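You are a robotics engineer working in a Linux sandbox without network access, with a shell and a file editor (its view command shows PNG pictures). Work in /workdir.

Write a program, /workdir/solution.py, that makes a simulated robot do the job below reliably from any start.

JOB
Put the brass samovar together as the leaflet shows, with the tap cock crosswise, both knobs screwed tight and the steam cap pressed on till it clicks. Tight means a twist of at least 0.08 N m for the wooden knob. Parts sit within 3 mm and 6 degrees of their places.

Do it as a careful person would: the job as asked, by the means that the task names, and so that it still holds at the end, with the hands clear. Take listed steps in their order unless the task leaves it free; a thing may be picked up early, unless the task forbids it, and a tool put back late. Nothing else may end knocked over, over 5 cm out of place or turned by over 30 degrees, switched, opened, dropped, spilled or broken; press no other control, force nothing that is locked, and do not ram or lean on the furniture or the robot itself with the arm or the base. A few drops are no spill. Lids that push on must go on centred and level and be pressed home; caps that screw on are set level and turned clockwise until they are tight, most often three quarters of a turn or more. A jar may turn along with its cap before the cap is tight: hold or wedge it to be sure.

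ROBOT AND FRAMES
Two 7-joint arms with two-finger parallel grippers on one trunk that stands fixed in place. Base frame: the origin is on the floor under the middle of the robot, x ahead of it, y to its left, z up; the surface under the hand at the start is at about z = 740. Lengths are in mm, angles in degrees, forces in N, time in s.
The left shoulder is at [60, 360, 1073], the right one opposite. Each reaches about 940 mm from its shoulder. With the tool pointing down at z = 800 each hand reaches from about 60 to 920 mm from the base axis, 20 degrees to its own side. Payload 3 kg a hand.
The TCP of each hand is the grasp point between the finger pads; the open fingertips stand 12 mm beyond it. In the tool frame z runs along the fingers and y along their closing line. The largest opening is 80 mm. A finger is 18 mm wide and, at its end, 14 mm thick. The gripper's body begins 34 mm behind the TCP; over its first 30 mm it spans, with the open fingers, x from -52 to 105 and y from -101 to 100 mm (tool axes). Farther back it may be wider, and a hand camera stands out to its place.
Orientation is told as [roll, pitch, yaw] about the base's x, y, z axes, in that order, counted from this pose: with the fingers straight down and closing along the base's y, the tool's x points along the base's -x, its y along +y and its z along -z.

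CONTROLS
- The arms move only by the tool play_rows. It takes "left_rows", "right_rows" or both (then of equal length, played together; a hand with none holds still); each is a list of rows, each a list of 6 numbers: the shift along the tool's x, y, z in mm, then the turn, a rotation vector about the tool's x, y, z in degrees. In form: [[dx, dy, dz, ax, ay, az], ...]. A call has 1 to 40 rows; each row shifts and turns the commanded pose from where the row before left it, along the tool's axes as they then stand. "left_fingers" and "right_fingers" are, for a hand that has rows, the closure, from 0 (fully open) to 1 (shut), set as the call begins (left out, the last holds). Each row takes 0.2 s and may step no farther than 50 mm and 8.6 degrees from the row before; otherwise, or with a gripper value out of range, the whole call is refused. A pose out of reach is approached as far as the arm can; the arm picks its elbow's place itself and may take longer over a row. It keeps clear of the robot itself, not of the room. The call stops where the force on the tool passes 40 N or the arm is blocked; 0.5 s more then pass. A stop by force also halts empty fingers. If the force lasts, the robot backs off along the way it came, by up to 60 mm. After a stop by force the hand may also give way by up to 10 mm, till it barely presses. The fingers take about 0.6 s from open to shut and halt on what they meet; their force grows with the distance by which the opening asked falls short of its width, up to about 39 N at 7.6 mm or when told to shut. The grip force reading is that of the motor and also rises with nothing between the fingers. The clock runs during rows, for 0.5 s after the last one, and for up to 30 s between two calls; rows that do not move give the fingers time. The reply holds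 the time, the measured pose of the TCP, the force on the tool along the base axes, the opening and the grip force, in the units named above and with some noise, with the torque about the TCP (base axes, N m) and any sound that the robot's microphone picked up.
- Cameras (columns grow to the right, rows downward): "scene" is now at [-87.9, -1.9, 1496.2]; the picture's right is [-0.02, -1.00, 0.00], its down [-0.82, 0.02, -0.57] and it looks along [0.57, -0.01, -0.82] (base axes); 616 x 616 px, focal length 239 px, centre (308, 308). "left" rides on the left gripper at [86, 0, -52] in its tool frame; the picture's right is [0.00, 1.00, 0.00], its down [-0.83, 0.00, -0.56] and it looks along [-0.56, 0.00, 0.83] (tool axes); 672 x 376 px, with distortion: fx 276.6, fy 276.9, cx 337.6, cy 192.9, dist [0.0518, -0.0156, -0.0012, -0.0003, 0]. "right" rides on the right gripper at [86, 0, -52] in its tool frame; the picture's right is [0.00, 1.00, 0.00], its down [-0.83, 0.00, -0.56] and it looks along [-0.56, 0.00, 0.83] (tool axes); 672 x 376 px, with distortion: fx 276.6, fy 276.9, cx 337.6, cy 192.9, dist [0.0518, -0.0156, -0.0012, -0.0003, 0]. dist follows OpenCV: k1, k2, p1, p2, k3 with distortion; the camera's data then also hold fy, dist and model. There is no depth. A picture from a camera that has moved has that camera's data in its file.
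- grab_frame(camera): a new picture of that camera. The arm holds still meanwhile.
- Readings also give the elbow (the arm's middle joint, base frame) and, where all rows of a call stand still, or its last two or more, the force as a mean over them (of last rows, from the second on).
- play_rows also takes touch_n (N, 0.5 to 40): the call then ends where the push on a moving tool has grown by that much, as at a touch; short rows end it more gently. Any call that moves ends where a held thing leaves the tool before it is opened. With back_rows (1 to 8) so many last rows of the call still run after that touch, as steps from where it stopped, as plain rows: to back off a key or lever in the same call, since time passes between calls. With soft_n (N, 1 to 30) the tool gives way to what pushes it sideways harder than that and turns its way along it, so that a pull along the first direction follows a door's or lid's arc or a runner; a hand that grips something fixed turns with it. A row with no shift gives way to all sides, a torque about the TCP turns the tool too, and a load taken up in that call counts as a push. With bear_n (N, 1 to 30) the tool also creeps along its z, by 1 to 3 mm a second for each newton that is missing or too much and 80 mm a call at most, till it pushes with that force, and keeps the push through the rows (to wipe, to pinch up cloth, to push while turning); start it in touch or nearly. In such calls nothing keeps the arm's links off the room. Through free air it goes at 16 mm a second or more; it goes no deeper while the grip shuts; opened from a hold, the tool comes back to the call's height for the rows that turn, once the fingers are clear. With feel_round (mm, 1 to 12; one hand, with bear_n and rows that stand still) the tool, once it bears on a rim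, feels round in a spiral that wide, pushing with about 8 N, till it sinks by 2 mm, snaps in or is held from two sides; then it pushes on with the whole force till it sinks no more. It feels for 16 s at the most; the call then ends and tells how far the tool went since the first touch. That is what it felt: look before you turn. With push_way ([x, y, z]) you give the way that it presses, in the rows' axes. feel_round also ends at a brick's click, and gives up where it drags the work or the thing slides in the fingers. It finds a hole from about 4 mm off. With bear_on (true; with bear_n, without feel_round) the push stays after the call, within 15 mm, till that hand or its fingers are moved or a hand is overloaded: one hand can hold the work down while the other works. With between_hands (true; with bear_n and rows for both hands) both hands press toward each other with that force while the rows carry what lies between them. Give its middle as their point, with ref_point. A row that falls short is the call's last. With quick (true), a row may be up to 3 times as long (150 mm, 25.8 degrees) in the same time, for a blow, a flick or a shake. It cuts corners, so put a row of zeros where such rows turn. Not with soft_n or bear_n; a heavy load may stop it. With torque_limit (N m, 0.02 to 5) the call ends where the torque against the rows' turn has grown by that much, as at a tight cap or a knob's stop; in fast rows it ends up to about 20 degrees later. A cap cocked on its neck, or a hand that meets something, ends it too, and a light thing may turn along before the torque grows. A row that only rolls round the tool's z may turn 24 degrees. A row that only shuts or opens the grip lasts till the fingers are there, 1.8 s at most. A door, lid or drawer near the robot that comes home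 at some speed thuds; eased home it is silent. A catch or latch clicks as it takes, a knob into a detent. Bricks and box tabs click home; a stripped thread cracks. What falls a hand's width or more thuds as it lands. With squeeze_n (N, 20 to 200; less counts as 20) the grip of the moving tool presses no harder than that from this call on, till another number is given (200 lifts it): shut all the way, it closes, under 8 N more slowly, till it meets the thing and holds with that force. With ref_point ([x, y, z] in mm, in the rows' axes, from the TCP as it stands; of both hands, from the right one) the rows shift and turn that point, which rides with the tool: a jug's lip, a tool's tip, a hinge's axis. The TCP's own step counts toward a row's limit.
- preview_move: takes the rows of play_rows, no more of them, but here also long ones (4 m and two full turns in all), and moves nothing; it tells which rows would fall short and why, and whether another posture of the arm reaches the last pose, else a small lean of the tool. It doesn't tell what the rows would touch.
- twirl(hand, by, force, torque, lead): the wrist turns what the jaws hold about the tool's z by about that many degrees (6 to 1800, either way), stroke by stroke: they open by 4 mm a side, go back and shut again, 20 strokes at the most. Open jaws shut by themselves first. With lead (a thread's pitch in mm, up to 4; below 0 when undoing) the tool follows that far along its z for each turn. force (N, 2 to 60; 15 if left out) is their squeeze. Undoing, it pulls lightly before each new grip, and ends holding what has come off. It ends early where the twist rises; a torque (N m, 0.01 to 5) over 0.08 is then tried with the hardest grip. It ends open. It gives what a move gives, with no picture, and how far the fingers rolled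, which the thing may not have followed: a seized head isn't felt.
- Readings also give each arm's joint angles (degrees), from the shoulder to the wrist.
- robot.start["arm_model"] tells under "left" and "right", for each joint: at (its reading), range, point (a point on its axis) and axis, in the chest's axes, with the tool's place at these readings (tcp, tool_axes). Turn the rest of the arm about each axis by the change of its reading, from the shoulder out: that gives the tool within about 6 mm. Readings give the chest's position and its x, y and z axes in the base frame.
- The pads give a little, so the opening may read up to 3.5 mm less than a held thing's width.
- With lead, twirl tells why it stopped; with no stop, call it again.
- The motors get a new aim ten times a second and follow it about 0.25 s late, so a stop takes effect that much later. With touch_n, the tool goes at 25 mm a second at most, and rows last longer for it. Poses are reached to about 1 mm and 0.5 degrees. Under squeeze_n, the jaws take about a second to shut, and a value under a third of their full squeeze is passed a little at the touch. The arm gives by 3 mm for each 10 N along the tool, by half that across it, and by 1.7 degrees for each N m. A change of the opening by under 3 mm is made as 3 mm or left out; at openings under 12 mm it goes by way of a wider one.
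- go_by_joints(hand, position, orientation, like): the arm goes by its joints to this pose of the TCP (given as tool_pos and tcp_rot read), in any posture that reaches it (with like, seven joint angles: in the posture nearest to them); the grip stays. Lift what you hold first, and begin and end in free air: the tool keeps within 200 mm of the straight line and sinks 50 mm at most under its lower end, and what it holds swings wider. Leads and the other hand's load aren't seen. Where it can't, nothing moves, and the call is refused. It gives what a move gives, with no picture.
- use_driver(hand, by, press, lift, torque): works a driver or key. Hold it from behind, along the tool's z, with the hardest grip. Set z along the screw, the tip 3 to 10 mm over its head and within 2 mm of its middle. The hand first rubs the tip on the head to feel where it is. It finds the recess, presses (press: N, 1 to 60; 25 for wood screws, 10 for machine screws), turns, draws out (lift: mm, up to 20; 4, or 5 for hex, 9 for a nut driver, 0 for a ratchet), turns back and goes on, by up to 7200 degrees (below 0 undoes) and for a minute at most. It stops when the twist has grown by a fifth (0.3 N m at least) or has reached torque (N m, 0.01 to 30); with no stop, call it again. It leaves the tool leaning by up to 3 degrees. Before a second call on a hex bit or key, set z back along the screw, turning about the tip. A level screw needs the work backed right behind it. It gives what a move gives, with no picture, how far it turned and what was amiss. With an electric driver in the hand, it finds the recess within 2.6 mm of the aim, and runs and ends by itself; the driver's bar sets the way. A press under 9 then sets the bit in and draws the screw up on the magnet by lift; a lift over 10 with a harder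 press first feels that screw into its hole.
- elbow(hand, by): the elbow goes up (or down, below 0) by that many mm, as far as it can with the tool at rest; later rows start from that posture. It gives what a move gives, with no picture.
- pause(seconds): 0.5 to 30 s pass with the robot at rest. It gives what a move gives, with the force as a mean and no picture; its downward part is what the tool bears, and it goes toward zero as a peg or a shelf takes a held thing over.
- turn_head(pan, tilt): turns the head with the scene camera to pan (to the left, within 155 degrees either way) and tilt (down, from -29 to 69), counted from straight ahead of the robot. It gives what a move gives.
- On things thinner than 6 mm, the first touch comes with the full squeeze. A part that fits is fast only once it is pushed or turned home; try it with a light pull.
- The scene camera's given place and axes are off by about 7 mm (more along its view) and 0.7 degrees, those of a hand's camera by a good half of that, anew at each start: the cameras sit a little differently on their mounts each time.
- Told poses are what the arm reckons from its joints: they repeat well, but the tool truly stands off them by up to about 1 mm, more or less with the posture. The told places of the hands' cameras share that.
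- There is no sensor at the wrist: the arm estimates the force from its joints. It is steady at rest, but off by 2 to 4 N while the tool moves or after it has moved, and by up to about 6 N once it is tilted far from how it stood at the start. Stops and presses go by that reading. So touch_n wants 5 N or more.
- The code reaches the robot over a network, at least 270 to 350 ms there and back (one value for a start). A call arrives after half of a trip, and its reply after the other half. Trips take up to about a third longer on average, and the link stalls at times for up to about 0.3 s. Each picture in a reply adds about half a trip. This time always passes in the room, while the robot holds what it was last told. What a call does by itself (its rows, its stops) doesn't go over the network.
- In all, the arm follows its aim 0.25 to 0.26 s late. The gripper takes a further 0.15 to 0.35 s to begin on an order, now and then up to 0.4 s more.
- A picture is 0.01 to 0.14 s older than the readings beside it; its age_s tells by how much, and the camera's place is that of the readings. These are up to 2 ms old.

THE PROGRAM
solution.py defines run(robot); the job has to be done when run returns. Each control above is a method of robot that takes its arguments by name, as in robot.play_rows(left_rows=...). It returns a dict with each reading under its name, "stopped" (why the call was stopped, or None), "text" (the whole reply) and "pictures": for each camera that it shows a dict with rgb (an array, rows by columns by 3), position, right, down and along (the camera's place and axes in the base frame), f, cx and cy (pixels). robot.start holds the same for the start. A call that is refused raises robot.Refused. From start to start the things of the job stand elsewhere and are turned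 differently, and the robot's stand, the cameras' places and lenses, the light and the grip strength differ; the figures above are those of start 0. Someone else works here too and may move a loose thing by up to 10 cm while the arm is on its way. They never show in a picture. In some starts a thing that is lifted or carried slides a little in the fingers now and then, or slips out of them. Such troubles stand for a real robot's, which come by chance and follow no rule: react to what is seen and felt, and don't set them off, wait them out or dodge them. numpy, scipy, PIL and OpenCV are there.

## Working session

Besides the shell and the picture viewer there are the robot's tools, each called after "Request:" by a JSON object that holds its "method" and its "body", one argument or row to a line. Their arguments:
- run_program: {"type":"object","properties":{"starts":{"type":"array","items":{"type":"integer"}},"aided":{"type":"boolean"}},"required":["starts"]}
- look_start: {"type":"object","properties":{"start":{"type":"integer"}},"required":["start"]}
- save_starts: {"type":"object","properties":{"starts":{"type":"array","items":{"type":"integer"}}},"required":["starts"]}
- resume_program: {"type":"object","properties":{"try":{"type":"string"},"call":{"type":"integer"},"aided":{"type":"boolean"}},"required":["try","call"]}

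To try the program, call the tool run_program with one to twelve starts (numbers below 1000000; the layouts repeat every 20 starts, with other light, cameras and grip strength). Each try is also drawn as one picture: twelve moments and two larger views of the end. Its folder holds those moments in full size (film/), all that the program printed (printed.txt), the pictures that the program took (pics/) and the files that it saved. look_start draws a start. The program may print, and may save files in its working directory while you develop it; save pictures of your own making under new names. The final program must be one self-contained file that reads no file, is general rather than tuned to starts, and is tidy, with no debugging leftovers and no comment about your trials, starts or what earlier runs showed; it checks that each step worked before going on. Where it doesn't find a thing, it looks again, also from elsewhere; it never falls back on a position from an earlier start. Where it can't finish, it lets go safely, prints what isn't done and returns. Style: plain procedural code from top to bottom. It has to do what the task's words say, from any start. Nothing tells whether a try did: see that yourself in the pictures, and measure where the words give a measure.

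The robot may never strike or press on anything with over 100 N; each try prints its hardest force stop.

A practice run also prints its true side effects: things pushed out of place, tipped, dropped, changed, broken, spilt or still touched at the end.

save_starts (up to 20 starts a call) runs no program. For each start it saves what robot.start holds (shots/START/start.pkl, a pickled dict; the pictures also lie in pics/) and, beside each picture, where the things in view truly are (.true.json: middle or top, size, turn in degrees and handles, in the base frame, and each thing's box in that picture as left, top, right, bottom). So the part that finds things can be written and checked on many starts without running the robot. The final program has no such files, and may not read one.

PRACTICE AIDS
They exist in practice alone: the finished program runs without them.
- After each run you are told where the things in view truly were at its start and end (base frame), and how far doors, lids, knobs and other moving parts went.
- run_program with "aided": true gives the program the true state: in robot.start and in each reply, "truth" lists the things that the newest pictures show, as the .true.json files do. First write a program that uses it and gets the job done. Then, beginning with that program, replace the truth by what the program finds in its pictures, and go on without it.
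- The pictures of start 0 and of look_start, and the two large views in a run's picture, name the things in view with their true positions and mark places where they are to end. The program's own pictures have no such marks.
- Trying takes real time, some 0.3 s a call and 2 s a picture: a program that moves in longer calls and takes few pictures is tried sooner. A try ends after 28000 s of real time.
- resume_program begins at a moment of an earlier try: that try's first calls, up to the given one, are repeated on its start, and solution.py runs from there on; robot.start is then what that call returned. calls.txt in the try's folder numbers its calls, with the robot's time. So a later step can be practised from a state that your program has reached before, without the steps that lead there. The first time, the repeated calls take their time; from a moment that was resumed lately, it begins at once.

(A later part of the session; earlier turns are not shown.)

```bash
cd /workdir && cat src/a_base.py src/b_parts.py src/c_motion.py
```

```text
"""Put the brass samovar together with two arms and their hand cameras.

Poses are 4 x 4 matrices in the base frame; lengths are in mm and angles in degrees.
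"""
from contextlib import suppress

import cv2
import numpy as np
from scipy.ndimage import distance_transform_edt, map_coordinates
from scipy.optimize import least_squares
from scipy.spatial import ConvexHull
from scipy.spatial.transform import Rotation

HANDS = ('left', 'right')
SIDE = {'left': 1, 'right': -1}
OTHER = {'left': 'right', 'right': 'left'}
TABLE = 740.0

LINK = {}       # the robot and its newest readings
AIM = {}        # hand -> the pose that it was last sent to, while it is known
HELD = {}       # hand -> (part, the part's pose in the tool frame)
POSE = {}       # part -> the pose in which it rests, or rested last
STEPS = []      # the parts that are yet to be fitted or checked, in order
FITTED = set()  # the parts that are on the samovar
FAST = set()    # the parts that were felt or heard to go home
FAULTY = set()  # the fitted parts that could not be put right
ROOM = {}       # the table's top, what else stands on it, and the samovar's site
MOUNT = {}      # hand -> the correction of its camera's told pose
BIAS = {}       # hand -> the correction of its told position


class Trouble(Exception):
    """A step did not work out."""


# ---------------------------------------------------------------- geometry

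def shift(x=0.0, y=0.0, z=0.0):
    pose = np.eye(4)
    pose[:3, 3] = x, y, z
    return pose


def turn(x=0.0, y=0.0, z=0.0):
    """The pose that a rotation vector gives."""
    pose = np.eye(4)
    pose[:3, :3] = cv2.Rodrigues(np.radians([x, y, z]))[0]
    return pose


def inverse(pose):
    return np.linalg.inv(pose)


def apply(pose, points):
    return np.asarray(points, float) @ pose[:3, :3].T + pose[:3, 3]


def rotation_of(pose):
    return Rotation.from_matrix(pose[:3, :3]).as_rotvec(degrees=True)


def length(vector):
    return np.linalg.norm(vector, axis=-1)


def wrap(angle):
    return (angle + 180) % 360 - 180


def bearing(vector):
    return np.degrees(np.arctan2(vector[1], vector[0]))


def lean_of(pose):
    """How far a pose's z axis leans from the vertical."""
    return np.degrees(np.arccos(min(1.0, abs(pose[2, 2]))))


def nudge(pose, change, pivot=None):
    """Shift a pose and turn it about a pivot (its own origin if none), both in base axes."""
    pivot = pose[:3, 3] if pivot is None else pivot
    return shift(*pivot + change[:3]) @ turn(*change[3:]) @ shift(*-pivot) @ pose


def raised(pose, height):
    return shift(z=height) @ pose


UPRIGHT = np.eye(4)
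DOWN = turn(y=180)
CAMERA = shift(86.4, 0, -52.1) @ turn(y=-34.2) @ turn(z=90)     # in the tool frame


def tool_at(point, yaw=0.0, tilt=0.0):
    return shift(*point) @ turn(z=yaw) @ turn(y=tilt) @ DOWN


# ---------------------------------------------------------------- the parts' shapes

def block(xs, ys, zs):
    return np.array([(x, y, z) for x in xs for y in ys for z in zs], float)


def lathe(*profile, x=0.0, y=0.0):
    """Points on a turned surface, from (radius, height) pairs."""
    count = 48 if max(radius for radius, _ in profile) > 15 else 24
    angles = np.linspace(0, 2 * np.pi, count, endpoint=False)
    return np.array([(x + radius * np.cos(a), y + radius * np.sin(a), z)
                     for radius, z in profile for a in angles])


def disc(radius, z, x=0.0):
    return lathe((radius, z), (radius, z + 0.1), x=x)


def rod(start, end, radius):
    axis = np.subtract(end, start)
    ring = lathe((radius, 0))[::2, :2] @ np.linalg.svd([axis])[2][1:]
    return np.vstack([ring + start, ring + end])


def piece(colour, points, label=''):
    """A convex piece of one colour; a hole is a dark disc."""
    faces = np.unique(ConvexHull(points).equations.round(3), axis=0)
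    return {'colour': colour, 'points': points, 'faces': faces, 'label': label}


# Every part stands on its origin. On the finished samovar all x axes point the way of the tap.
SHAPES = {
    'foot': [piece('brass', lathe((65.6, 0.5), (65.6, 7.5), (38, 27))),
             piece('brass', lathe((35.5, 24), (35.5, 61.5))),
             piece('hole', disc(30.7, 60.8))],
    'grate': [piece('iron', lathe((29.6, 0.5), (29.6, 3.5))),
              piece('iron', lathe((6, 3), (7.5, 18), (7.5, 25.5)))],
    'boiler': [piece('brass', lathe((41, 0), (48, 8), (69.5, 42), (77.7, 72), (78.7, 92), (73, 125))),
               piece('copper', lathe((23.5, 126), (23.5, 168))),
               piece('hole', disc(19.8, 168), 'chimney'),
               piece('brass', rod((68, 0, 40), (114, 0, 40), 6.7)),
               piece('brass', lathe((11, 25), (11, 53.3), x=122.5), 'socket'),
               piece('hole', disc(6.5, 53.3, x=122.5), 'socket'),
               piece('brass', rod((134, 0, 40), (150, 0, 38), 5)),
               piece('brass', rod((151, 0, 37), (155, 0, 15), 4.5)),
               piece('wood', rod((-22, 108, 109), (22, 108, 109), 7.3)),
               piece('wood', rod((-22, -108, 109), (22, -108, 109), 7.3))],
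    'cock': [piece('brass', lathe((5.6, 1), (5.9, 22))),
             piece('brass', lathe((9.3, 22.3), (9.3, 26))),
             piece('brass', np.array([(x, side * y, z) for x in (-2.8, 2.8) for side in (-1, 1)
                                      for y, z in ((5, 26), (16, 36), (19, 48), (10, 58))], float))],
    'lid': [piece('brass', lathe((65, 0.5), (73.2, 6.5), (73.2, 10.3))),
            piece('brass', lathe((28, 10), (28, 29))),
            piece('steel', lathe((2.6, 11), (2.6, 21), y=58), 'stud 1'),
            piece('steel', lathe((2.6, 11), (2.6, 21), y=-58), 'stud 2'),
            piece('brass', lathe((4.3, 11), (4.3, 21), x=-56), 'vent'),
            piece('hole', disc(1.8, 21, x=-56), 'vent')],
    'knob': [piece('wood', lathe((6.7, 0.3), (6.9, 13))),
             piece('wood', lathe((6.7, 12), (10.1, 19), (9.8, 30.7), (6.7, 34.3)))],
    'cap': [piece('copper', lathe((7.8, 0.2), (7.8, 16.3), (2.3, 19.3))),
            piece('copper', lathe((2.2, 19), (2.2, 23)))],
    'crown': [piece('brass', lathe((28.7, 0.5), (29.5, 26), (29.5, 39.6))),
              piece('hole', disc(18.8, 29))],
    'teapot': [piece('china', lathe((24, 0.5), (24, 11))),
               piece('china', lathe((25, 10), (38, 21), (40.5, 34), (37, 47), (25, 60))),
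               piece('china', lathe((24, 58), (24, 71.7))),
               piece('hole', disc(20.2, 71.7)),
               piece('china', rod((0, -36, 28), (0, -57, 37), 6)),
               piece('china', rod((0, -57, 38), (0, -63, 59), 5.6)),
               piece('china', rod((0, -62, 56), (0, -72, 66), 5.2)),
               piece('china', rod((0, 34, 52), (0, 56, 56), 4.3)),
               piece('china', rod((0, 56, 56), (0, 65, 44), 4.3)),
               piece('china', rod((0, 65, 44), (0, 52, 29), 4.3))],
    'teapot lid': [piece('china', lathe((19.7, 0), (19.7, 6))),
                   piece('red', lathe((24.2, 6), (24.2, 8.5), (6, 15))),
                   piece('china', lathe((5, 15), (7.7, 20), (7.7, 28), (5, 30)))],
    'block': [piece('wood', block((-22, 22), (-22, 22), (0, 30)))],
}

# For finding a part: its colour, the height and radius of its bulk, and the yaws worth trying.
BULK = {'boiler': ('brass', 80, 70, range(0, 360, 8)),
        'lid': ('brass', 10, 68, [0]),
        'foot': ('brass', 12, 58, [0]),
        'teapot': ('china', 42, 34, range(0, 360, 10)),
        'block': ('wood', 25, 20, range(0, 90, 15)),
        'crown': ('brass', 25, 28, [0]),
        'grate': ('iron', 3, 28, [0]),
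        'teapot lid': ('red', 9, 22, [0]),
        'cock': ('brass', 40, 9, range(0, 180, 15)),
        'knob': ('wood', 24, 9, [0]),
        'cap': ('copper', 12, 7, [0])}

# The ways in which a part can lie on its side or on its head, with its bulk over the origin.
LYING = {'knob': [*(shift(z=10.5) @ turn(y=tilt) @ shift(z=-19) for tilt in (92, 79.5)), shift(z=34.3) @ turn(y=180)],
         'cap': [shift(z=8) @ turn(y=90) @ shift(z=-10)],
         'cock': [shift(z=6.3) @ turn(y=101.5) @ shift(z=-40)],
         'crown': [shift(z=29.2) @ turn(y=87) @ shift(z=-20), shift(z=39.8) @ turn(y=180)],
         'teapot': [shift(z=38) @ turn(y=tilt) @ turn(z=roll) @ shift(z=-35)
                    for tilt, roll in ((57, 48), (57, 132), (118, 18), (118, 162))]}

# For taking a part upright: the height of the TCP on it, and its width there.
GRIPS = {'foot': (50, 72), 'grate': (20, 14.6), 'boiler': (153, 47), 'cock': (46, 37), 'lid': (31, 55.6),
         'knob': (31, 19.2), 'cap': (20.5, 15), 'crown': (35, 58), 'teapot': (75.5, 47.6),
         'teapot lid': (29, 15)}

# For taking it lying: the same at its lower end and at its middle, and its length if it has flat ends.
SIDE_GRIPS = {'knob': ((2, 13), (17.3, 20), 34), 'cap': ((-3, 15), (11.6, 15), 23),
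              'cock': ((4, 11.4), (12, 11.4), None), 'crown': ((5, 57.6), (20, 58), None),
              'teapot': ((-1.5, 47.6), (None, None), None)}

# In the leaflet's order: what a part goes on, its place there, how deep it goes in, what marks the spot.
SEATS = {'grate': ('foot', (0, 0, 46), 16, None),
         'boiler': ('foot', (0, 0, 54), 8, None),
         'cock': ('boiler', (122.5, 0, 32), 21, 'socket'),
         'lid': ('boiler', (0, 0, 119), 45, 'chimney'),
         'knob 1': ('lid', (0, 58, 11), 11, 'stud 1'),
         'knob 2': ('lid', (0, -58, 11), 11, 'stud 2'),
         'cap': ('lid', (-56, 0, 11), 10, 'vent'),
         'crown': ('boiler', (0, 0, 148), 20, 'chimney'),
         'teapot': ('crown', (0, 0, 30), 10, None),
         'teapot lid': ('teapot', (0, 0, 66.5), 6, None)}


def kind(part):
    return part.rstrip(' 12')


def lies(part, pose):
    return kind(part) in LYING and pose[2, 2] < 0.7


def rest_of(part, pose):
    """The way of resting on the table that comes nearest to a pose."""
    return min([UPRIGHT, *LYING.get(kind(part), [])], key=lambda rest: length((rest - pose)[2, :3]))


def resting(rest, x, y, yaw):
    return shift(x, y, TABLE) @ turn(z=yaw) @ rest

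# ---------------------------------------------------------------- the arms' shape and reach

HAND_BODY = np.vstack([
    block((-14, 14), np.linspace(-101, 101, 15), [-34]),
    block((-30, 30), np.linspace(-101, 101, 11), [-95]),
    block((-52, -32), (-17, 0, 17), (-38, -80)),
    block([91], (-23, 0, 23), [-46]), block([73], (-23, 0, 23), [-59]),
    block([112], (-23, 0, 23), [-75]), block([50], (-15, 15), [-78])])
STILL = [0.0] * 6


def shoulder(hand):
    return np.array([60.0, 360.0 * SIDE[hand], 1073.0])


def hands_for(pose):
    """Both hands, first the one for which a place is at the easier distance."""
    return sorted(HANDS, key=lambda hand: abs(length((pose[:3, 3] - shoulder(hand))[:2]) - 500))


def posture(hand, tool):
    """With the elbow up: wrist, elbow, whether the wrist can bend that way, and its roll."""
    axis = tool[:3, 2]
    knuckle = tool[:3, 3] - 207 * axis
    ahead = np.cross(axis, np.cross(knuckle - shoulder(hand), (0, 0, -1)))
    offset = ahead = ahead / length(ahead)
    for _ in range(3):
        wrist = knuckle - 88 * offset
        span = wrist - shoulder(hand)
        flat = np.array([span[0], span[1], 0]) / length(span[:2])
        slope = np.arctan2(span[2], length(span[:2]))
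        cosine = (392.7 ** 2 + span @ span - 326.6 ** 2) / (2 * 392.7 * length(span))
        slope -= np.arccos(np.clip(cosine, -1, 1))
        elbow = wrist - 392.7 * (flat * np.cos(slope) + (0, 0, np.sin(slope)))
        forearm = flat * np.cos(slope - 0.21) + (0, 0, np.sin(slope - 0.21))
        across = forearm - axis * (forearm @ axis)
        offset = across / length(across) if length(across - ahead * (across @ ahead)) > 0.07 else ahead
    bend = np.degrees(np.arctan2(forearm @ offset, forearm @ axis))
    roll = SIDE[hand] * np.degrees(np.arctan2(-offset @ tool[:3, 1], -offset @ tool[:3, 0]))
    return wrist, elbow, -18 < bend < 165 and offset @ ahead > 0.3, wrap(roll + 45) - 45


def stretch(hand, tool):
    return length(posture(hand, tool)[0] - shoulder(hand))


def in_reach(hand, tool):
    wrist, _, bends, roll = posture(hand, tool)
    return 235 < length(wrist - shoulder(hand)) < 706 and bends and -192 < roll < 104


def balls_at(points, radius):
    """Balls as rows of x, y, z and radius."""
    points = np.reshape(points, (-1, 3))
    return np.c_[points, np.full(len(points), radius)]


def finger_balls(tool, width):
    near = block((-9, 0, 9), (width / 2, width / 2 + 14), (12, -9))
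    near = np.vstack([near, block((-10, 10), [width / 2 + 26], [-26])])
    return balls_at(apply(tool, np.vstack([near, near * (1, -1, 1)])), 1)


def arm_balls(hand, tool):
    """Balls that cover hand, wrist and forearm, with a margin."""
    wrist, elbow, _, _ = posture(hand, tool)
    return np.vstack([balls_at(apply(tool, HAND_BODY), 4),
                      balls_at(apply(tool, block([0], [0], (-125, -165, -207))), 58),
                      balls_at(wrist + np.linspace(0, 1, 9)[:, None] * (elbow - wrist), 72)])


def gap(balls, cylinders):
    """The least distance, up to 60 mm, between balls and upright cylinders (x, y, radius, top)."""
    low, high = (balls[:, :3] - balls[:, 3:]).min(0) - 60, (balls[:, :3] + balls[:, 3:]).max(0) + 60
    near = ((cylinders[:, :2] + cylinders[:, 2:3] > low[:2]) & (cylinders[:, :2] - cylinders[:, 2:3] < high[:2]))
    cylinders = cylinders[near.all(1) & (cylinders[:, 3] > low[2])]
    aside = np.hypot(balls[:, :1] - cylinders[:, 0], balls[:, 1:2] - cylinders[:, 1]) - cylinders[:, 2]
    above = balls[:, 2:3] - cylinders[:, 3]
    apart = np.where((aside > 0) & (above > 0), np.hypot(aside, above), np.maximum(aside, above))
    return (apart - balls[:, 3:]).min(initial=60)


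# ---------------------------------------------------------------- moving

def call(control, **arguments):
    reply = getattr(LINK['robot'], control)(**arguments)
    if 'left_tool_pos' in reply:
        LINK['readings'] = reply
        LINK['heard'] += str(reply.get('heard', ''))
    return reply


def reading(hand, name):
    return LINK['readings'][hand + '_' + name]


def tool_of(hand):
    pose = shift(*BIAS.get(hand, np.zeros(3)) + reading(hand, 'tool_pos'))
    pose[:3, :3] = Rotation.from_euler('xyz', reading(hand, 'tcp_rot'), degrees=True).as_matrix()
    return pose @ DOWN


def play(hand, rows, width=None, **options):
    """Play rows, however many; gives the last reply."""
    if width is not None:
        options[hand + '_fingers'] = float(np.clip(1 - width / 80, 0, 1))
    for first in range(0, len(rows), 40):
        reply = call('play_rows', **{hand + '_rows': rows[first:first + 40]}, **options)
        if reply['stopped']:
            break
    return reply


def rows_along(poses, step):
    """Rows that lead through the poses. They are given in tenths; each makes up for the last one's rounding."""
    rows, here = [], poses[0]
    for start, end in zip(poses, poses[1:]):
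        way, spin = (end - start)[:3, 3], rotation_of(inverse(start) @ end)
        count = int(max(length(way) / step, length(spin) / 8.3)) + 1
        for share in np.arange(1, count + 1) / count:
            change = inverse(here) @ shift(*way * share) @ start @ turn(*spin * share)
            rows.append([round(float(value), 1) for value in (*change[:3, 3], *rotation_of(change))])
            here = here @ shift(*rows[-1][:3]) @ turn(*rows[-1][3:])
    return rows


def miss(hand, goal):
    """How far the tool is from a goal, a degree counting as 2 mm."""
    error = inverse(tool_of(hand)) @ goal
    return max(length(error[:3, 3]), 2 * length(rotation_of(error)))


def origin(hand):
    """Where the next rows start from. The joints' play is averaged out; a load's sag is not."""
    if hand not in AIM or miss(hand, AIM[hand]) > 1.5:
        return tool_of(hand)
    error = inverse(AIM[hand]) @ tool_of(hand)
    return AIM[hand] @ nudge(np.eye(4), 0.4 * np.r_[error[:3, 3], rotation_of(error)])


def follow(hand, poses, step, **options):
    """Go through the poses; gives why the move was stopped, or None."""
    stopped = play(hand, rows_along([origin(hand), *poses], step) + [STILL], **options)['stopped']
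    AIM[hand] = tool_of(hand) if stopped else poses[-1]
    return stopped


def slide(hand, goal, step, **options):
    return follow(hand, [goal], step, **options)


def move(hand, goal, step, **options):
    """A straight move that nothing should stop."""
    stopped = slide(hand, goal, step, **options)
    if stopped:
        raise Trouble(f'the {hand} hand was stopped ({stopped})')


def settle(hand, goal):
    """Take out what is left of the way to a pose in free air."""
    for limit in (0.5, 0.7, 0.9):
        if miss(hand, goal) > limit:
            move(hand, goal, 10)
    if miss(hand, goal) > 2.5:
        raise Trouble(f'the {hand} hand does not get to its goal')


def polar(hand, tool, roll):
    """A tool pose as bearing and distance from the shoulder, height, lean and unwound yaw."""
    away = tool[:3, 3] - shoulder(hand)
    hinge = np.cross((0, 0, -1), tool[:3, 2])
    lean = hinge * np.degrees(np.arccos(np.clip(-tool[2, 2], -1, 1))) / max(length(hinge), 1e-9)
    yaw = bearing(-(turn(*-lean) @ tool)[:3, 0])
    wound = bearing(away) + SIDE[hand] * roll
    return np.array([bearing(away), length(away[:2]), tool[2, 3], *lean[:2], wound + wrap(yaw - wound)])


def from_polar(hand, values):
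    """The tool pose for polar values, drawn in or out to where the arm reaches."""
    angle, distance, height, lean_x, lean_y, yaw = values
    outward = np.array([np.cos(np.radians(angle)), np.sin(np.radians(angle)), 0])
    tool = turn(lean_x, lean_y) @ turn(z=yaw) @ DOWN
    tool[:3, 3] = shoulder(hand) * (1, 1, 0) + distance * outward + (0, 0, height)
    for _ in range(2):
        reach = stretch(hand, tool)
        tool[:3, 3] += outward * (np.clip(reach, 230, 708) - reach)
    return tool


def route(hand, goal, height, step):
    """Poses that rise to a height, swing round the shoulder and come down on the goal."""
    start = polar(hand, tool_of(hand), reading(hand, 'joint angles')[6])
    end = polar(hand, goal, posture(hand, goal)[3])
    corners = [start, start.copy(), end.copy(), end]
    corners[1][2] = corners[2][2] = height
    poses = []
    for here, there in zip(corners, corners[1:]):
        change = there - here
        way = length([np.radians(change[0]) * max(here[1], there[1]), change[1], change[2]])
        count = int(np.ceil(max((way - 1) / (0.95 * step), length(change[3:]) / 8, 0)))
        poses += [from_polar(hand, here + change * k / count) for k in range(1, count + 1)]
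    return poses[:-1] + [goal]
```

```bash
cd /workdir && cat src/e_look.py; cat tests2.py; cat tail.py; cat build.py
```

```text
# ---------------------------------------------------------------- looking

LEVEL = (4, 4, 2, 0, 0, 0)
TURNING = (4, 4, 2, 0, 0, 5)
ANY_WAY = (3, 3, 3, 3, 3, 5)
ROUND = ('lid', 'foot', 'crown', 'teapot lid', 'grate')
LARGEST_FIRST = ('boiler', 'lid', 'foot', 'teapot', 'block', 'crown', 'grate', 'teapot lid', 'cock',
                 'knob 2', 'knob 1', 'cap')


def snap(hand):
    """A view from a hand's camera. Its told place is steadier than the tool's, and so corrects that."""
    view = make_view(hand, call('grab_frame', camera=hand)['pictures'][hand], reading(hand, 'opening'))
    BIAS[hand] = BIAS.get(hand, 0) + 0.25 * (view['tool'] - tool_of(hand))[:3, 3]
    return view


def look(hand, point, rolls=(90, -90)):
    """Views of a point from close above. Opposite views cancel what is left of the mount's error."""
    park(OTHER[hand])
    away, cylinders = point - shoulder(hand), obstacles()
    for height in np.arange(point[2] + 70, 1250, 15):
        tools = {roll: from_polar(hand, (bearing(away), length(away[:2]), height, 0, 0,
                                         bearing(away) + SIDE[hand] * roll)) for roll in range(-90, 91, 30)}
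        if min(clearance(hand, tool, cylinders) for tool in tools.values()) > 22:
            break
    views = []
    for roll in rolls if reading(hand, 'joint angles')[6] > 0 else rolls[::-1]:
        travel(hand, tools[roll], 80)
        views.append(snap(hand))
    return views


def top_of(part):
    return np.append(middle_of(part, POSE[part])[:2], cylinders_of(part, POSE[part])[:, 3].max())


def variants(part, pose):
    """A pose on the table and, if that is easily mistaken for it, the one that points the other way."""
    if part in ('boiler', 'teapot') or lean_of(pose) > 45:
        return [pose, nudge(pose, np.array([0, 0, 0, 0, 0, 180]), middle_of(part, pose))]
    if part == 'crown':
        return [pose, nudge(pose, np.array([0, 0, 0, 180, 0, 0]), middle_of(part, pose))]
    return [pose]


def turn_lid(pose, known, views):
    """The lid's pose, turned so that its studs and then its vent lie where the views show them."""
    def best(poses, label):
        return max(poses, key=lambda trial: contrast('lid', {**known, 'lid': trial}, views, label))

    pose = best([pose @ turn(z=yaw) for yaw in np.arange(0, 180, 2)], 'stud')
    pose = refine({**known, 'lid': pose}, {'lid': (0, 0, 0, 0, 0, 2)}, views, (3, 2), 'stud')[0]['lid']
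    return best([pose @ turn(z=yaw) for yaw in (0, 178, 179, 180, 181, 182, -2, -1, 1, 2)], 'vent')


def fit_on_table(part, pose, known, views):
    """The exact pose of a part on the table from the nearest views, and the share of its outline seen."""
    near = sorted(views, key=lambda view: length(view['camera'][:3, 3] - pose[:3, 3]))[:6]
    freedom = LEVEL if part in ROUND and not lies(part, pose) else TURNING
    poses, shares = refine({**known, part: pose}, {part: freedom}, near, (9, 6, 4, 2.5, 2))
    return raised(poses[part], TABLE + rest_of(part, pose)[2, 3] - poses[part][2, 3]), shares[part]


def identify(part, views, known, region, belief=None):
    """The pose of a part within a region of the table, or None; an earlier belief has to be clearly beaten."""
    found = [option for rest in [UPRIGHT, *LYING.get(kind(part), [])]
             for option in search(part, rest, views, known, region)[:2]]
    least = max([0.12 if part in ('boiler', 'teapot') else 0.3] + [0.6 * score for score, _ in found])
    fits = [fit_on_table(part, variant, known, views)
            for score, pose in found if score > least for variant in variants(part, pose)]
    needed = {'knob': 0.56, 'cap': 0.56, 'cock': 0.5, 'crown': 0.42}.get(kind(part), 0.33)
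    if belief is not None:
        pose, share = fit_on_table(part, belief, known, views)
        fits.append((pose, share + 0.04))
        needed *= 0.75
    return max([(None, needed), *fits], key=lambda fit: fit[1])[0]


def survey(turn_by):
    """Views of the whole table from both hands."""
    views = []
    height = max(1075, obstacles()[:, 3].max(initial=0) + 45)
    for hand in HANDS:
        park(OTHER[hand])
        for x, y, tilt in ((430, 130, 10), (630, 130, 5), (630, 420, 5), (430, 420, 10)):
            travel(hand, tool_at((x, y * SIDE[hand], height), -turn_by * SIDE[hand], tilt), 80)
            views.append(snap(hand))
    park('right')
    return views


def find_samovar(views):
    """Follow the samovar if it has been pushed along the table."""
    if refine(standing(), {'boiler': TURNING}, views, (9, 6, 4, 2.5, 2))[1]['boiler'] < 0.35:
        region = length((GROUND - POSE['boiler'][:3, 3])[..., :2]) < 150
        found = search('boiler', shift(*SEATS['boiler'][1]), views, standing('foot', *FITTED), region)
        for _, pose in found[:1]:
            update('foot', shift(*(pose - POSE['boiler'])[:2, 3]) @ POSE['foot'])


def on_seat(part):
    """Was the part that is being fitted last known to be at its seat?"""
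    return (part == STEPS[0] and part in POSE and SEATS[part][0] in POSE
            and length((POSE[part] - seat_of(part))[:3, 3]) < 25)


def find_parts(views):
    """Find all loose parts anew. One that was put on the samovar and is not on the table is still there."""
    if 'boiler' in FITTED:
        find_samovar(views)
    known = {part: POSE[part] for part in POSE if part in FITTED and 'boiler' in FITTED}
    for part in LARGEST_FIRST:
        if part == 'foot' and 'boiler' in FITTED:
            known[part] = POSE[part]
        elif part not in FITTED:
            pose = identify(part, views, known, ROOM['top'])
            if pose is not None:
                update(part, pose)
            elif on_seat(part):
                FITTED.add(part)
            else:
                POSE.pop(part, None)
                continue
            known[part] = POSE[part]


def missing():
    return [part for part in ('foot', *SEATS) if part not in POSE and part not in FITTED]


def calibrate(views):
    """Correct the cameras' mounts by the round parts on the table."""
    known = standing()
    freedom = {part: (10, 10, 0, 0, 0, 0) for part in ROUND if part in known}
    if not freedom:
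        raise Trouble('none of the round parts is to be seen')
    POSE.update(refine(known, freedom, views, (12, 8, 5, 3, 2), tune=HANDS)[0])


def take_stock():
    """Survey the table, from other angles too while a part is missing; the first survey also calibrates."""
    views, first = [], not ROOM.get('calibrated')
    for turn_by in (0, 45, -45):
        views += survey(turn_by)
        if first and not turn_by:
            ROOM['top'] = table_top(views)
            ROOM['inland'] = distance_transform_edt(np.pad(ROOM['top'], 1))[1:-1, 1:-1]
            POSE.clear()
            for part in ('boiler', 'lid', 'foot'):
                POSE.update({part: pose for _, pose in search(part, UPRIGHT, views, standing(), ROOM['top'])[:1]})
            calibrate(views)
        find_parts(views)
        if not missing():
            break
    ROOM['clutter'] = map_clutter(views)
    if first:
        for hand in HANDS:
            part = min((part for part in ROUND if part in POSE),
                       key=lambda part: abs(length((POSE[part][:3, 3] - shoulder(hand))[:2]) - 480))
            views += look(hand, top_of(part), (90, 0, -90))
        calibrate(views)
        POSE.update({part: fit_on_table(part, pose, standing(), views)[0] for part, pose in POSE.items()})
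        ROOM['calibrated'] = True


def locate(hand, part):
    """Measure a loose part from close by, following it if it has been moved a little."""
    for _ in range(3):
        expected, known = middle_of(part, POSE[part]), standing(part)
        views = look(hand, top_of(part))
        region = ROOM['top'] & (length((GROUND - expected)[..., :2]) < 140)
        pose = identify(part, views, known, region, POSE[part])
        if pose is None:
            break
        update(part, turn_lid(pose, known, views) if part == 'lid' else pose)
        if length((middle_of(part, pose) - expected)[:2]) < 20:
            return
    raise Trouble(f'the {part} is not where it was')


def freedom_of(support):
    return TURNING if support in ('boiler', 'lid', 'teapot') else LEVEL


def seat_of(part):
    """Where a part belongs. Tightening the knobs drags the lid clockwise, so it goes on a little short."""
    lead = 2.5 if part == 'lid' and 'knob 2' not in FITTED else 0
    return POSE[SEATS[part][0]] @ shift(*SEATS[part][1]) @ turn(z=lead)


def find_seat(hand, part):
    """Measure the place where a part is to go."""
    support, offset, entry, label = SEATS[part]
    views = look(hand, seat_of(part)[:3, 3] + (0, 0, entry))
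    known, shares = refine(standing(part, 'grate'), {support: freedom_of(support)}, views, (10, 6, 4, 2.5, 2))
    if shares[support] < 0.2:
        raise Trouble(f'the {support} is not where it was')
    update(support, raised(known[support], POSE[support][2, 3] - known[support][2, 3]))
    if label:
        known, shares = refine(known, {support: (1.5, 1.5, 1, 0, 0, 0)}, views, (4, 2.5, 2), label)
        if shares[support] < 0.25:
            raise Trouble(f'the place for the {part} is not to be seen')
    seat = seat_of(part)
    seat[:2, 3] = apply(known[support], offset)[:2]
    return seat


def guesses(part, askew):
    """The parts' poses as they should be and as they may be: with the lid dragged round, or the part askew."""
    known = standing()
    if SEATS[part][0] == 'lid':
        lids = [known['lid'] @ turn(z=yaw) for yaw in (0, -5, -10, -15, 5)]
        return [{**known, 'lid': lid, part: lid @ inverse(known['lid']) @ known[part]} for lid in lids]
    poses = [known[part] @ turn(z=way) @ shift(x=lean / 2, z=lean / 3) @ turn(y=lean) @ turn(z=-way)
             for way in range(0, 360, 30) for lean in (9, 18) if askew]
    return [{**known, part: pose} for pose in (known[part], *poses)]


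def inspect(hand, part):
    """Measure a part on the samovar: is it down in its place, and does it point the right way?"""
    support = SEATS[part][0]
    for rolls, askew in (((90, -90), False), ((60, 0, -60), True)):
        views = look(hand, top_of(part), rolls)
        reaches = (12, 8, 6, 4, 2.5, 2) if askew else (8, 6, 4, 2.5, 2)
        fits = [refine(guess, {part: ANY_WAY, support: freedom_of(support)}, views, reaches)
                for guess in guesses(part, askew)]
        poses, shares = max(fits, key=lambda fit: sum(fit[1].values()))
        if shares[part] > 0.3:
            break
    else:
        FITTED.discard(part)
        raise Trouble(f'the {part} is not on the {support}')
    update(support, raised(poses[support], POSE[support][2, 3] - poses[support][2, 3]))
    error = inverse(raised(seat_of(part), (poses[support] - POSE[support])[2, 3])) @ poses[part]
    # A knob or the cap hides its own mark on the lid, and the cock's flat plate shows its height poorly.
    seated = (length(error[:2, 3]) < (8 if support == 'lid' else 3.5) and lean_of(error) < 6
              and -5 < error[2, 3] < (6.5 if part == 'cock' else 3))
    yaw = bearing(error[:3, 0]) if part in ('boiler', 'cock', 'lid', 'teapot') else 0
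    update(part, seat_of(part) @ (shift(*error[:2, 3]) @ turn(z=yaw) if seated else error))
    return seated, part == 'boiler' or abs(wrap(2 * yaw) / 2) < 3.2


def spout_end(hand):
    """The height on the boiler at which a hand's camera, in front of the tap, sees the spout end."""
    view, heights = snap(hand), np.arange(24, -2, -0.5)
    pixels = project(view, apply(POSE['boiler'], block([157], (-1.5, 0, 1.5), heights)))
    profile = sample(view['edges']['brass'], pixels).reshape(3, -1).mean(0)
    falls = profile[:-2] - profile[2:]
    return heights[1 + falls.argmax()] if falls.max() > 0.07 else None

# ---- tipped parts
STAGE = [0]
def lay(part, options, rest):
    for hand in hands_for(POSE[part]):
        if plan(part, options(), spare_places(part, hand, rest), [hand]):
            locate(hand, part)
            c = plan(part, options(), spare_places(part, hand, rest), [hand])
            if c:
                pick(hand, part, c[1], c[2]); set_down(hand, c[3], 30); return True
def true_tilt(name):
    return [round(t['tilt']) for s in DBG['shots'][::-1] for t in s['truth'] or [] if t['name'] == name][:1]
def tell():
    print('pot', true_tilt('small teapot'), round(np.degrees(np.arccos(POSE['teapot'][2, 2]))) if 'teapot' in POSE else None,
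          'crown', true_tilt('samovar crown'), round(np.degrees(np.arccos(POSE['crown'][2, 2]))) if 'crown' in POSE else None, end='; ')
def assemble():
    ROOM['site'] = shift(1000, 0, TABLE)
    if STAGE[0] == 0 and 'teapot' in POSE and not lies('teapot', POSE['teapot']):
        STAGE[0] = 1; k = int(POSE['boiler'][1, 3] / 7) % 2; rest = LYING['teapot'][k]; roll = (48, 132, 18, 162)[k]
        if k < 2: print(k, lay('teapot', lambda: [(abs(t), tool_at((0, 0, 75.5 + abs(t) / 10), y - roll, t), 47.6) for y in (0, 180) for t in range(-20, 21, 10)], rest), end=' ')
        else: print(k, lay('teapot', lambda: [(0, tool_at((0, 0, 74.5), y - roll, t), 47.6) for y in (0, 180) for t in (-60, 60, -50, 50)], rest), end=' ')
        raise Trouble('s1')
    tell()
    for part in ('teapot',):
        for _ in range(4):
            if part in POSE and lies(part, POSE[part]): rearrange(part)
        if part in POSE: locate(hands_for(POSE[part])[0], part)
    tell(); STEPS.clear()
# ---- debug tail
import pickle, traceback, time
np.set_printoptions(precision=1, suppress=True, linewidth=220)
DBG = {'n': 0, 'shots': [], 'stack': [], 'truth': {}}
LOG = open('log.txt', 'w')
def log(*a):
    print(f"{LINK['readings'].get('clock', 0):6.0f} #{DBG['n']}", ' ' * len(DBG['stack']), *a, file=LOG, flush=True)
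def short(v):
    if isinstance(v, np.ndarray) and v.shape == (4, 4): return f'<{v[0,3]:.1f} {v[1,3]:.1f} {v[2,3]:.1f} y{bearing(v[:3,0]):.1f} l{lean_of(v):.1f}>'
    if isinstance(v, np.ndarray): return str(v) if v.size < 8 else f'arr{v.shape}'
    if isinstance(v, (float, np.floating)): return f'{v:.2f}'
    if isinstance(v, dict): return 'view' if 'picture' in v else '{' + ' '.join(f'{k}:{short(x)}' for k, x in v.items()) + '}' if len(v) < 3 else '{..}'
    if isinstance(v, (list, tuple)): return '(' + ' '.join(short(x) for x in v) + ')' if len(v) < 6 else f'[{len(v)}]'
    return str(v)
def traced(name):
    f = globals()[name]
    def g(*a, **k):
        log('>' + name, *[short(x) for x in a]); DBG['stack'].append(name + ':' + ','.join(x for x in a if isinstance(x, str)))
        try: r = f(*a, **k)
        except Trouble as e: log('!TROUBLE', e); raise
        finally: DBG['stack'].pop()
        if r is not None: log('<' + name, short(r))
        return r
    globals()[name] = g
for _n in DEBUG_NAMES if 'DEBUG_NAMES' in globals() else 'take_stock calibrate locate find_seat inspect grasp pick release lower set_down set_aside rearrange hand_over hover insert insert_cock spout_end screw_tight press_cap press put_right fit choose_site let_go note_drop identify turn_lid meeting untwist find_samovar prepare_site squeeze'.split():
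    if _n in globals(): traced(_n)
_refine = refine
def refine(poses, freedom, views, *a, **k):
    out, shares = _refine(poses, freedom, views, *a, **k)
    log('refine', len(views), a[1:] or '', *[f'{p} {shares[p]:.2f} {short(out[p])} d{(out[p] - poses[p])[:3, 3]}' for p in freedom if len(freedom) < 3],
        *[np.r_[MOUNT[h][:3, 3], rotation_of(MOUNT[h])] for h in k.get('tune', ())])
    return out, shares
_search = search
def search(part, *a):
    r = _search(part, *a); log('search', part, short(r)); return r
_call = call
def call(control, **k):
    r = _call(control, **k); DBG['n'] += 1
    for t in r.get('truth') or []: DBG['truth'][t['name'] + (str(round(t['centre'][2] / 100)) + str(round(t['centre'][1] / 30)) if 'knob' in t['name'] else '')] = t
    if control != 'grab_frame':
        h = k.get('hand') or ('left' if 'left_rows' in k else 'right')
        odd = {x: v for x, v in r.items() if not x.startswith(('left_', 'right_', 'chest', 'head')) and "allow a turn" not in x and x not in ("clock", "text", "truth", "pictures") and v is not None}
        log('  .', control[:5], h[0], len(k.get(h + '_rows', [])), {x: v for x, v in k.items() if not x.endswith('rows') and x != 'hand'} or '', short(tool_of(h)), 'F', np.array(r[h + '_wrist_force']),
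            'o', r[h + '_opening'], 'j', [round(r[h + '_joint angles'][i]) for i in (0, 2, 6)], round(posture(h, tool_of(h))[3]), odd or '', r['text'] if control == 'twirl' and r.get('fingers rolled', 0) < 350 else '')
    else: DBG['last'] = r.get('truth')
    return r
_snap = snap
def snap(hand, *a):
    v = _snap(hand, *a)
    DBG['shots'].append(dict(n=DBG['n'] + 1, h=hand, pic={k: x for k, x in v['picture'].items() if k != 'rgb'}, tool=v['tool'], width=reading(hand, 'opening'), tag='/'.join(DBG['stack']),
                             truth=DBG['last'], POSE=dict(POSE), HELD=dict(HELD), FITTED=list(FITTED), MOUNT=dict(MOUNT), other=tool_of(OTHER[hand]), other_width=reading(OTHER[hand], 'opening')))
    log('snap', len(DBG['shots']) - 1, hand)
    return v
_run = run
def run(robot):
    t = time.time()
    try: _run(robot)
    except Exception: print(traceback.format_exc()[-700:]); log(traceback.format_exc())
    pickle.dump(DBG['shots'], open('meta.pkl', 'wb')); pickle.dump((ROOM, POSE), open('room.pkl', 'wb'))
    print('END', len(STEPS), LINK['readings']['clock'], f'real {time.time() - t:.0f}')
import sys,glob
src=''.join(open(f).read() for f in sorted(glob.glob('/workdir/src/[a-f]_*.py')))
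src=src.rstrip('\n')+'\n'
open('/workdir/core.py','w').write(src)
if len(sys.argv)>1:
    tail=''.join(open(f).read() for f in sys.argv[1:] if f!='final')
    open('/workdir/solution.py','w').write(src+('\n\n'+tail if tail else ''))
```

```bash
cd /workdir && cat src/b_vision.py
```

```text
# ---------------------------------------------------------------- pictures

def ramp(values, low, high):
    return np.clip((values - low) / (high - low), 0, 1)


def finger_pieces(width):
    inner = width / 2
    pad = block((-11, 11), (inner - 0.5, inner + 15), (-10, 13))
    stalk = np.vstack([block((-11, 11), (inner + 4, inner + 16), [-7]),
                       block((-15, 15), (inner + 14, inner + 32), [-36])])
    return [piece('finger', points * (1, side, 1)) for points in (pad, stalk) for side in (1, -1)]


def make_view(hand, picture, width):
    """A picture with its colour features: signed ones for edges, memberships for areas."""
    smooth = cv2.GaussianBlur(picture['rgb'].astype(np.float32), (0, 0), 0.8) + 6
    red, green, blue = smooth.transpose(2, 0, 1)
    yellow, ruddy = (red - blue) / (red + blue), (red - green) / (red + green)
    bluish = (yellow < -0.09) & (ruddy < -0.04) & (green < blue)
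    level = np.median(green[bluish]) if bluish.mean() > 0.02 else np.median(green)
    tint = np.median(yellow[bluish]) if bluish.mean() > 0.02 else -0.2
    light, warmth = green / level, yellow - tint
    grey = ramp(warmth, 0.08, 0.14) * ramp(yellow, 0.2, 0.14) * ramp(ruddy, -0.08, -0.05)
    wood = ramp(yellow, 0.02, 0.12) * ramp(ruddy / np.maximum(yellow, 0.05), 0.3, 0.42)
    red_part = ramp(ruddy, 0.1, 0.2) * ramp(ruddy / np.maximum(yellow, 0.05), 0.7, 0.9)
    brass = ramp(yellow, 0.1, 0.22) * ramp(ruddy / np.maximum(yellow, 0.05), 0.5, 0.38)
    darkness = -0.5 * np.sqrt(light * (1 + ruddy))
    axes = np.linalg.svd(np.array([picture['right'], picture['down'], picture['along']], float).T)
    camera = shift(*picture['position'])
    camera[:3, :3] = axes[0] @ axes[2]
    tool = camera @ inverse(CAMERA)
    return {'hand': hand, 'picture': picture, 'camera': camera, 'tool': tool,
            'fingers': [(part, tool) for part in finger_pieces(width)],
            'edges': {'brass': yellow, 'steel': -yellow, 'iron': darkness + warmth / 2, 'hole': darkness,
                      'wood': 1.5 * ruddy, 'copper': 1.5 * ruddy, 'red': ruddy,
                      'china': 0.25 * np.minimum(red, blue) / level},
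            'areas': {'brass': brass, 'wood': wood * (1 - red_part), 'copper': wood, 'red': red_part,
                      'iron': ramp(warmth, 0.06, 0.14) * ramp(yellow, 0.2, 0.12) * ramp(light, 0.95, 0.75),
                      'china': np.maximum(grey * ramp(light, 0.5, 0.8), red_part / 2),
                      'table': ramp(warmth, 0.15, 0.08) * ramp(green / blue, 1.02, 0.96)}}


def camera_of(view):
    return view['camera'] @ MOUNT.get(view['hand'], np.eye(4))


def project(view, points, camera=None):
    """Pixel places of points; those that are out of the lens's field land far outside."""
    picture = view['picture']
    local = apply(inverse(camera_of(view) if camera is None else camera), points)
    depth = np.maximum(local[..., 2], 1.0)
    x, y = local[..., 0] / depth, local[..., 1] / depth
    k1, k2, p1, p2, k3 = picture['dist']
    square = np.minimum(x * x + y * y, 2.6)
    gain = 1 + square * (k1 + square * (k2 + square * k3))
    cross = np.clip(2 * x * y, -3, 3)
    u = x * gain + p1 * cross + p2 * (square + 2 * np.minimum(x * x, 3))
    v = y * gain + p2 * cross + p1 * (square + 2 * np.minimum(y * y, 3))
    pixels = np.stack([picture['f'] * u + picture['cx'], picture['fy'] * v + picture['cy']], -1)
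    return np.clip(pixels, -4000, 4000)


def sample(image, pixels):
    """Values of an image at pixel places, 0 outside it."""
    return map_coordinates(image, [pixels[..., 1], pixels[..., 0]], order=1)


def pieces_of(poses):
    return [(shape, pose) for part, pose in poses.items() for shape in SHAPES[kind(part)]]


def cover(view, pieces, margin=0):
    """The pixels that the pieces cover."""
    mask = np.zeros(view['picture']['rgb'].shape[:2], np.uint8)
    for shape, pose in pieces:
        pixels = project(view, apply(pose, shape['points'])).round().astype(np.int32)
        if np.abs(pixels).max() < 4000:
            cv2.fillConvexPoly(mask, cv2.convexHull(pixels), 1)
    return cv2.dilate(mask, np.ones((2 * margin + 1,) * 2, np.uint8)).astype(np.float32)


def hidden(points, eye, shape, pose):
    """Which points a convex piece hides from the eye."""
    local = apply(inverse(pose), np.vstack([points, eye]))
    heights = local @ shape['faces'][:, :3].T + shape['faces'][:, 3] + 0.8
    start, end = heights[:-1], heights[-1]
    crossing = start / (start - end + 1e-9)
    enter = np.where(start > 0, np.where(end < 0, crossing, 2), 0).max(1)
    return enter < np.where((start <= 0) & (end > 0), crossing, 1).min(1)


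def contour(view, shape, pose, spacing):
    """Points along a piece's outline in the part's frame, their pixels and outward normals."""
    pixels = project(view, apply(pose, shape['points']))
    ring = cv2.convexHull(pixels.astype(np.float32), returnPoints=False)[:, 0]
    ring = np.append(ring, ring[0])
    sides = np.diff(pixels[ring], axis=0)
    way = np.append(0, np.cumsum(length(sides)))
    stops = np.linspace(0, way[-1], int(np.clip(way[-1] / spacing, 12, 90)), endpoint=False)
    points = np.stack([np.interp(stops, way, column) for column in shape['points'][ring].T], -1)
    sides = sides[np.clip(np.searchsorted(way, stops, 'right') - 1, 0, len(sides) - 1)]
    normals = np.c_[sides[:, 1], -sides[:, 0]] / np.maximum(length(sides), 1e-6)[:, None]
    return points, project(view, apply(pose, points)), normals


def in_picture(view, pixels, margin):
    height, width = view['picture']['rgb'].shape[:2]
    return ((pixels > margin) & (pixels < (width - 1 - margin, height - 1 - margin))).all(-1)


# ---------------------------------------------------------------- fitting shapes to edges

def outline(view, part, poses, label):
    """The stretches of a part's outline that can be seen, piece by piece."""
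    eye = camera_of(view)[:3, 3]
    near = {name: pose for name, pose in poses.items() if length(pose[:2, 3] - poses[part][:2, 3]) < 300}
    others = pieces_of(near) + view['fingers']
    spots = [project(view, apply(pose, shape['points'])) for shape, pose in others]
    fingers = cover(view, view['fingers'], 2)
    stretches = []
    for shape in SHAPES[kind(part)]:
        if not shape['label'].startswith(label) or (shape['colour'] == 'hole' and lean_of(poses[part]) > 45):
            continue
        points, pixels, normals = contour(view, shape, poses[part], 2.5)
        seen = in_picture(view, pixels, 5)
        if not seen.any():
            continue
        world = apply(poses[part], points)
        low, high = pixels.min(0) - 3, pixels.max(0) + 3
        alike = []
        for (other, pose), spot in zip(others, spots):
            if (other is shape and pose is poses[part]) or (spot.min(0) > high).any() or (spot.max(0) < low).any():
                continue
            if other['colour'] == shape['colour']:
                alike.append((other, pose))
            if not (shape['colour'] == 'hole' and pose is poses[part]):
                seen &= ~hidden(world, eye, other, pose)
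        behind = np.maximum(cover(view, alike), fingers if part in dict(HELD.values()) else 0)
        seen &= sample(behind, pixels + 2.5 * normals) < 0.3
        if seen.any():
            stretches.append((shape['colour'], points[seen], pixels[seen], normals[seen]))
    return stretches


def find_edges(view, stretches, reach):
    """The steepest fall of each piece's colour across its outline: points, edge pixels, normals."""
    steps = np.arange(-reach - 1.5, reach + 1.51, 0.5)
    found = [np.zeros((0, 7))]
    for colour, points, pixels, normals in stretches:
        profile = sample(view['edges'][colour], pixels[:, None] + steps[:, None] * normals[:, None])
        fall, places = profile[:, :-4] - profile[:, 4:], steps[2:-2]
        best = (fall * (1 - 0.3 * (places / reach) ** 2))[:, 1:-1].argmax(1) + 1
        before, peak, after = (fall[np.arange(len(best)), best + k] for k in (-1, 0, 1))
        offsets = places[best] + 0.25 * (before - after) / np.minimum(before - 2 * peak + after, -1e-6)
        good = (peak > 0.045) & (np.abs(offsets - places[best]) < 0.5) & in_picture(view, pixels, reach + 2)
        found.append(np.c_[points, pixels + offsets[:, None] * normals, normals][good])
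    found = np.vstack(found)
    return found[:, :3], found[:, 3:5], found[:, 5:]


def refine(poses, freedom, views, reaches=(6, 4, 2.5, 2), label='', tune=()):
    """Fit poses to the edges in the views, and with tune also those hands' camera mounts.

    freedom gives each fitted part's likely error along and about the base axes (0: fixed).
    Returns the poses and, for each fitted part, the share of its outline that lies on edges.
    """
    poses, first = dict(poses), dict(poses)
    spread = np.array(list(freedom.values()) + [(3, 3, 8, 0.5, 0.5, 0.5)] * len(tune), float)
    slots = {name: index for index, name in enumerate([*freedom, *tune])}
    mounts = {hand: MOUNT.get(hand, np.eye(4)) for hand in HANDS}

    def unpack(values):
        changes = np.zeros(spread.shape)
        changes[spread > 0] = values[1:] * spread[spread > 0]
        return ({part: nudge(first[part], changes[slots[part]]) for part in freedom},
                {hand: mounts[hand] @ nudge(np.eye(4), changes[slots[hand]]) for hand in tune})

    def misfits(values):
        trial, tuned = unpack(values)
        return [((project(view, apply(trial[part], points),
                          view['camera'] @ tuned.get(view['hand'], mounts[view['hand']])) - pixels)
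                 * normals).sum(1) + 0.15 * values[0] for part, view, points, pixels, normals in marks]

    values = np.zeros(1 + np.count_nonzero(spread))
    for reach in reaches:
        marks, counts = [], dict.fromkeys(freedom, 0)
        for part in freedom:
            for view in views:
                stretches = outline(view, part, poses, label)
                counts[part] += sum(len(stretch[1]) for stretch in stretches)
                marks.append((part, view, *find_edges(view, stretches, reach)))
        scale = max(0.4, reach / 5)
        for _ in range(3):
            errors = np.concatenate(misfits(values))
            slopes = np.array([np.concatenate(misfits(values + step)) - errors
                               for step in np.eye(len(values)) * 0.01]).T / 0.01
            weights = 0.5 / (scale ** 2 + errors ** 2)
            values = values - np.linalg.solve(slopes.T * weights @ slopes + np.eye(len(values)),
                                              slopes.T * weights @ errors + values)
        trial, tuned = unpack(values)
        poses.update(trial)
        MOUNT.update(tuned)
    shares = dict.fromkeys(freedom, 0.0)
    for mark, errors in zip(marks, misfits(values)):
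        shares[mark[0]] += np.count_nonzero(np.abs(errors) < 1.2) / (counts[mark[0]] + 8)
    return poses, shares


def contrast(part, poses, views, label):
    """How well the colours fall off across the outline of a part's labelled pieces."""
    falls = [sample(view['edges'][colour], pixels - 1.5 * normals)
             - sample(view['edges'][colour], pixels + 1.5 * normals)
             for view in views for colour, _, pixels, normals in outline(view, part, poses, label)]
    return np.clip(np.concatenate(falls + [np.zeros(8)]), -0.25, 0.25).mean()


# ---------------------------------------------------------------- finding parts by colour

def free_pixels(view, poses):
    return 1 - cover(view, pieces_of(poses) + view['fingers'], 3)


def match(part, trials, shifts, views, frees, depth):
    """The best of the trial poses and shifts, by the part's colour inside its outline and none outside."""
    best = (0.0, trials[0])
    shapes = [shape for shape in SHAPES[kind(part)] if shape['colour'] not in ('hole', 'steel')]
    for pose in trials:
        total, weight = np.zeros(len(shifts)), np.full(len(shifts), 6.0)
        for view, free in zip(views, frees):
            own = cover(view, [(shape, pose) for shape in shapes])
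            for shape in shapes:
                points, pixels, normals = contour(view, shape, pose, 2 * depth)
                keep = sample(own, pixels + 2 * normals) < 0.5
                inward = min(depth, np.ptp(pixels, axis=0).min() / 3)
                pixels = project(view, apply(pose, points[keep])[None] + shifts[:, None])
                inside, outside = pixels - inward * normals[keep], pixels + depth * normals[keep]
                valid = sample(free, inside) * sample(free, outside)
                fits = sample(view['areas'][shape['colour']], inside) * sample(view['areas']['table'], outside)
                total += (valid * fits).sum(1)
                weight += valid.sum(1)
        index = (total / weight).argmax()
        if total[index] / weight[index] > best[0]:
            best = (total[index] / weight[index], shift(*shifts[index]) @ pose)
    return best


def grid(radius, count):
    return block(np.linspace(-radius, radius, count), np.linspace(-radius, radius, count), [0])


GROUND = np.stack(np.meshgrid(np.arange(240, 1140, 4.0), np.arange(-760, 800, 4.0), [0.0],
                              indexing='ij'), -1)[:, :, 0]


def ground_map(views, frees, colour, height):
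    """For each spot of the table, how much the views show a colour at that height, and how many see it."""
    total, weight = 0, 0
    for view, free in zip(views, frees):
        pixels = project(view, GROUND + (0, 0, TABLE + height))
        valid = sample(free, pixels)
        total, weight = total + valid * sample(view['areas'][colour], pixels), weight + valid
    return total / (weight + 0.2), weight


def table_top(views):
    """The spots of the ground grid that lie on the table."""
    share, weight = ground_map(views, [free_pixels(view, {}) for view in views], 'table', 0)
    plain = cv2.morphologyEx((share * weight > 0.6).astype(np.uint8), cv2.MORPH_OPEN, np.ones((7, 7), np.uint8))
    _, labels, stats, _ = cv2.connectedComponentsWithStats(plain)
    if len(stats) < 2:
        raise Trouble('the table is not to be seen')
    spots = np.argwhere(labels == 1 + stats[1:, cv2.CC_STAT_AREA].argmax())[:, ::-1]
    return cv2.fillConvexPoly(np.zeros_like(plain), cv2.convexHull(spots.astype(np.int32)), 1) > 0


def search(part, rest, views, known, region):
    """Likely poses of a part that rests in some way within a region, with their scores, the best first."""
    colour, height, radius, yaws = BULK[kind(part)]
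    if rest is not UPRIGHT:
        height, yaws = rest[2, 3] + rest[2, 2] * height, range(0, 360, 20)
    frees = [free_pixels(view, known) for view in views]
    share = ground_map(views, frees, colour, height)[0]
    heat = (cv2.GaussianBlur(share, (0, 0), radius / 7) - cv2.GaussianBlur(share, (0, 0), radius / 3 + 2)) * region
    found = []
    for _ in range(6):
        x, y, _ = GROUND[np.unravel_index(heat.argmax(), heat.shape)]
        if heat.max() < 0.08:
            break
        heat[length(GROUND - (x, y, 0)) < 1.3 * radius + 10] = 0
        centre = np.array([x, y, TABLE + height])
        order = sorted((length(camera_of(view)[:3, 3] - centre), index) for index, view in enumerate(views)
                       if sample(frees[index], project(view, centre[None]))[0] > 0.5)
        chosen = [index for _, index in order[:3]]
        some = [views[index] for index in chosen], [frees[index] for index in chosen]
        span = 7 + radius / 3
        rough = [resting(rest, x, y, yaw) for yaw in yaws[::1 if radius < 15 else 4]]
        score, pose = match(part, rough, grid(span, 9), *some, 2 + span / 6)
        if score > max([0.15] + [earlier / 2 for earlier, _ in found]):
            x, y = (pose @ inverse(rest))[:2, 3]
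            fine = [resting(rest, x, y, yaw) for yaw in yaws]
            found.append(match(part, fine, grid(span / 4, 5), *some, 2.2))
    return sorted(found, key=lambda option: -option[0])
```

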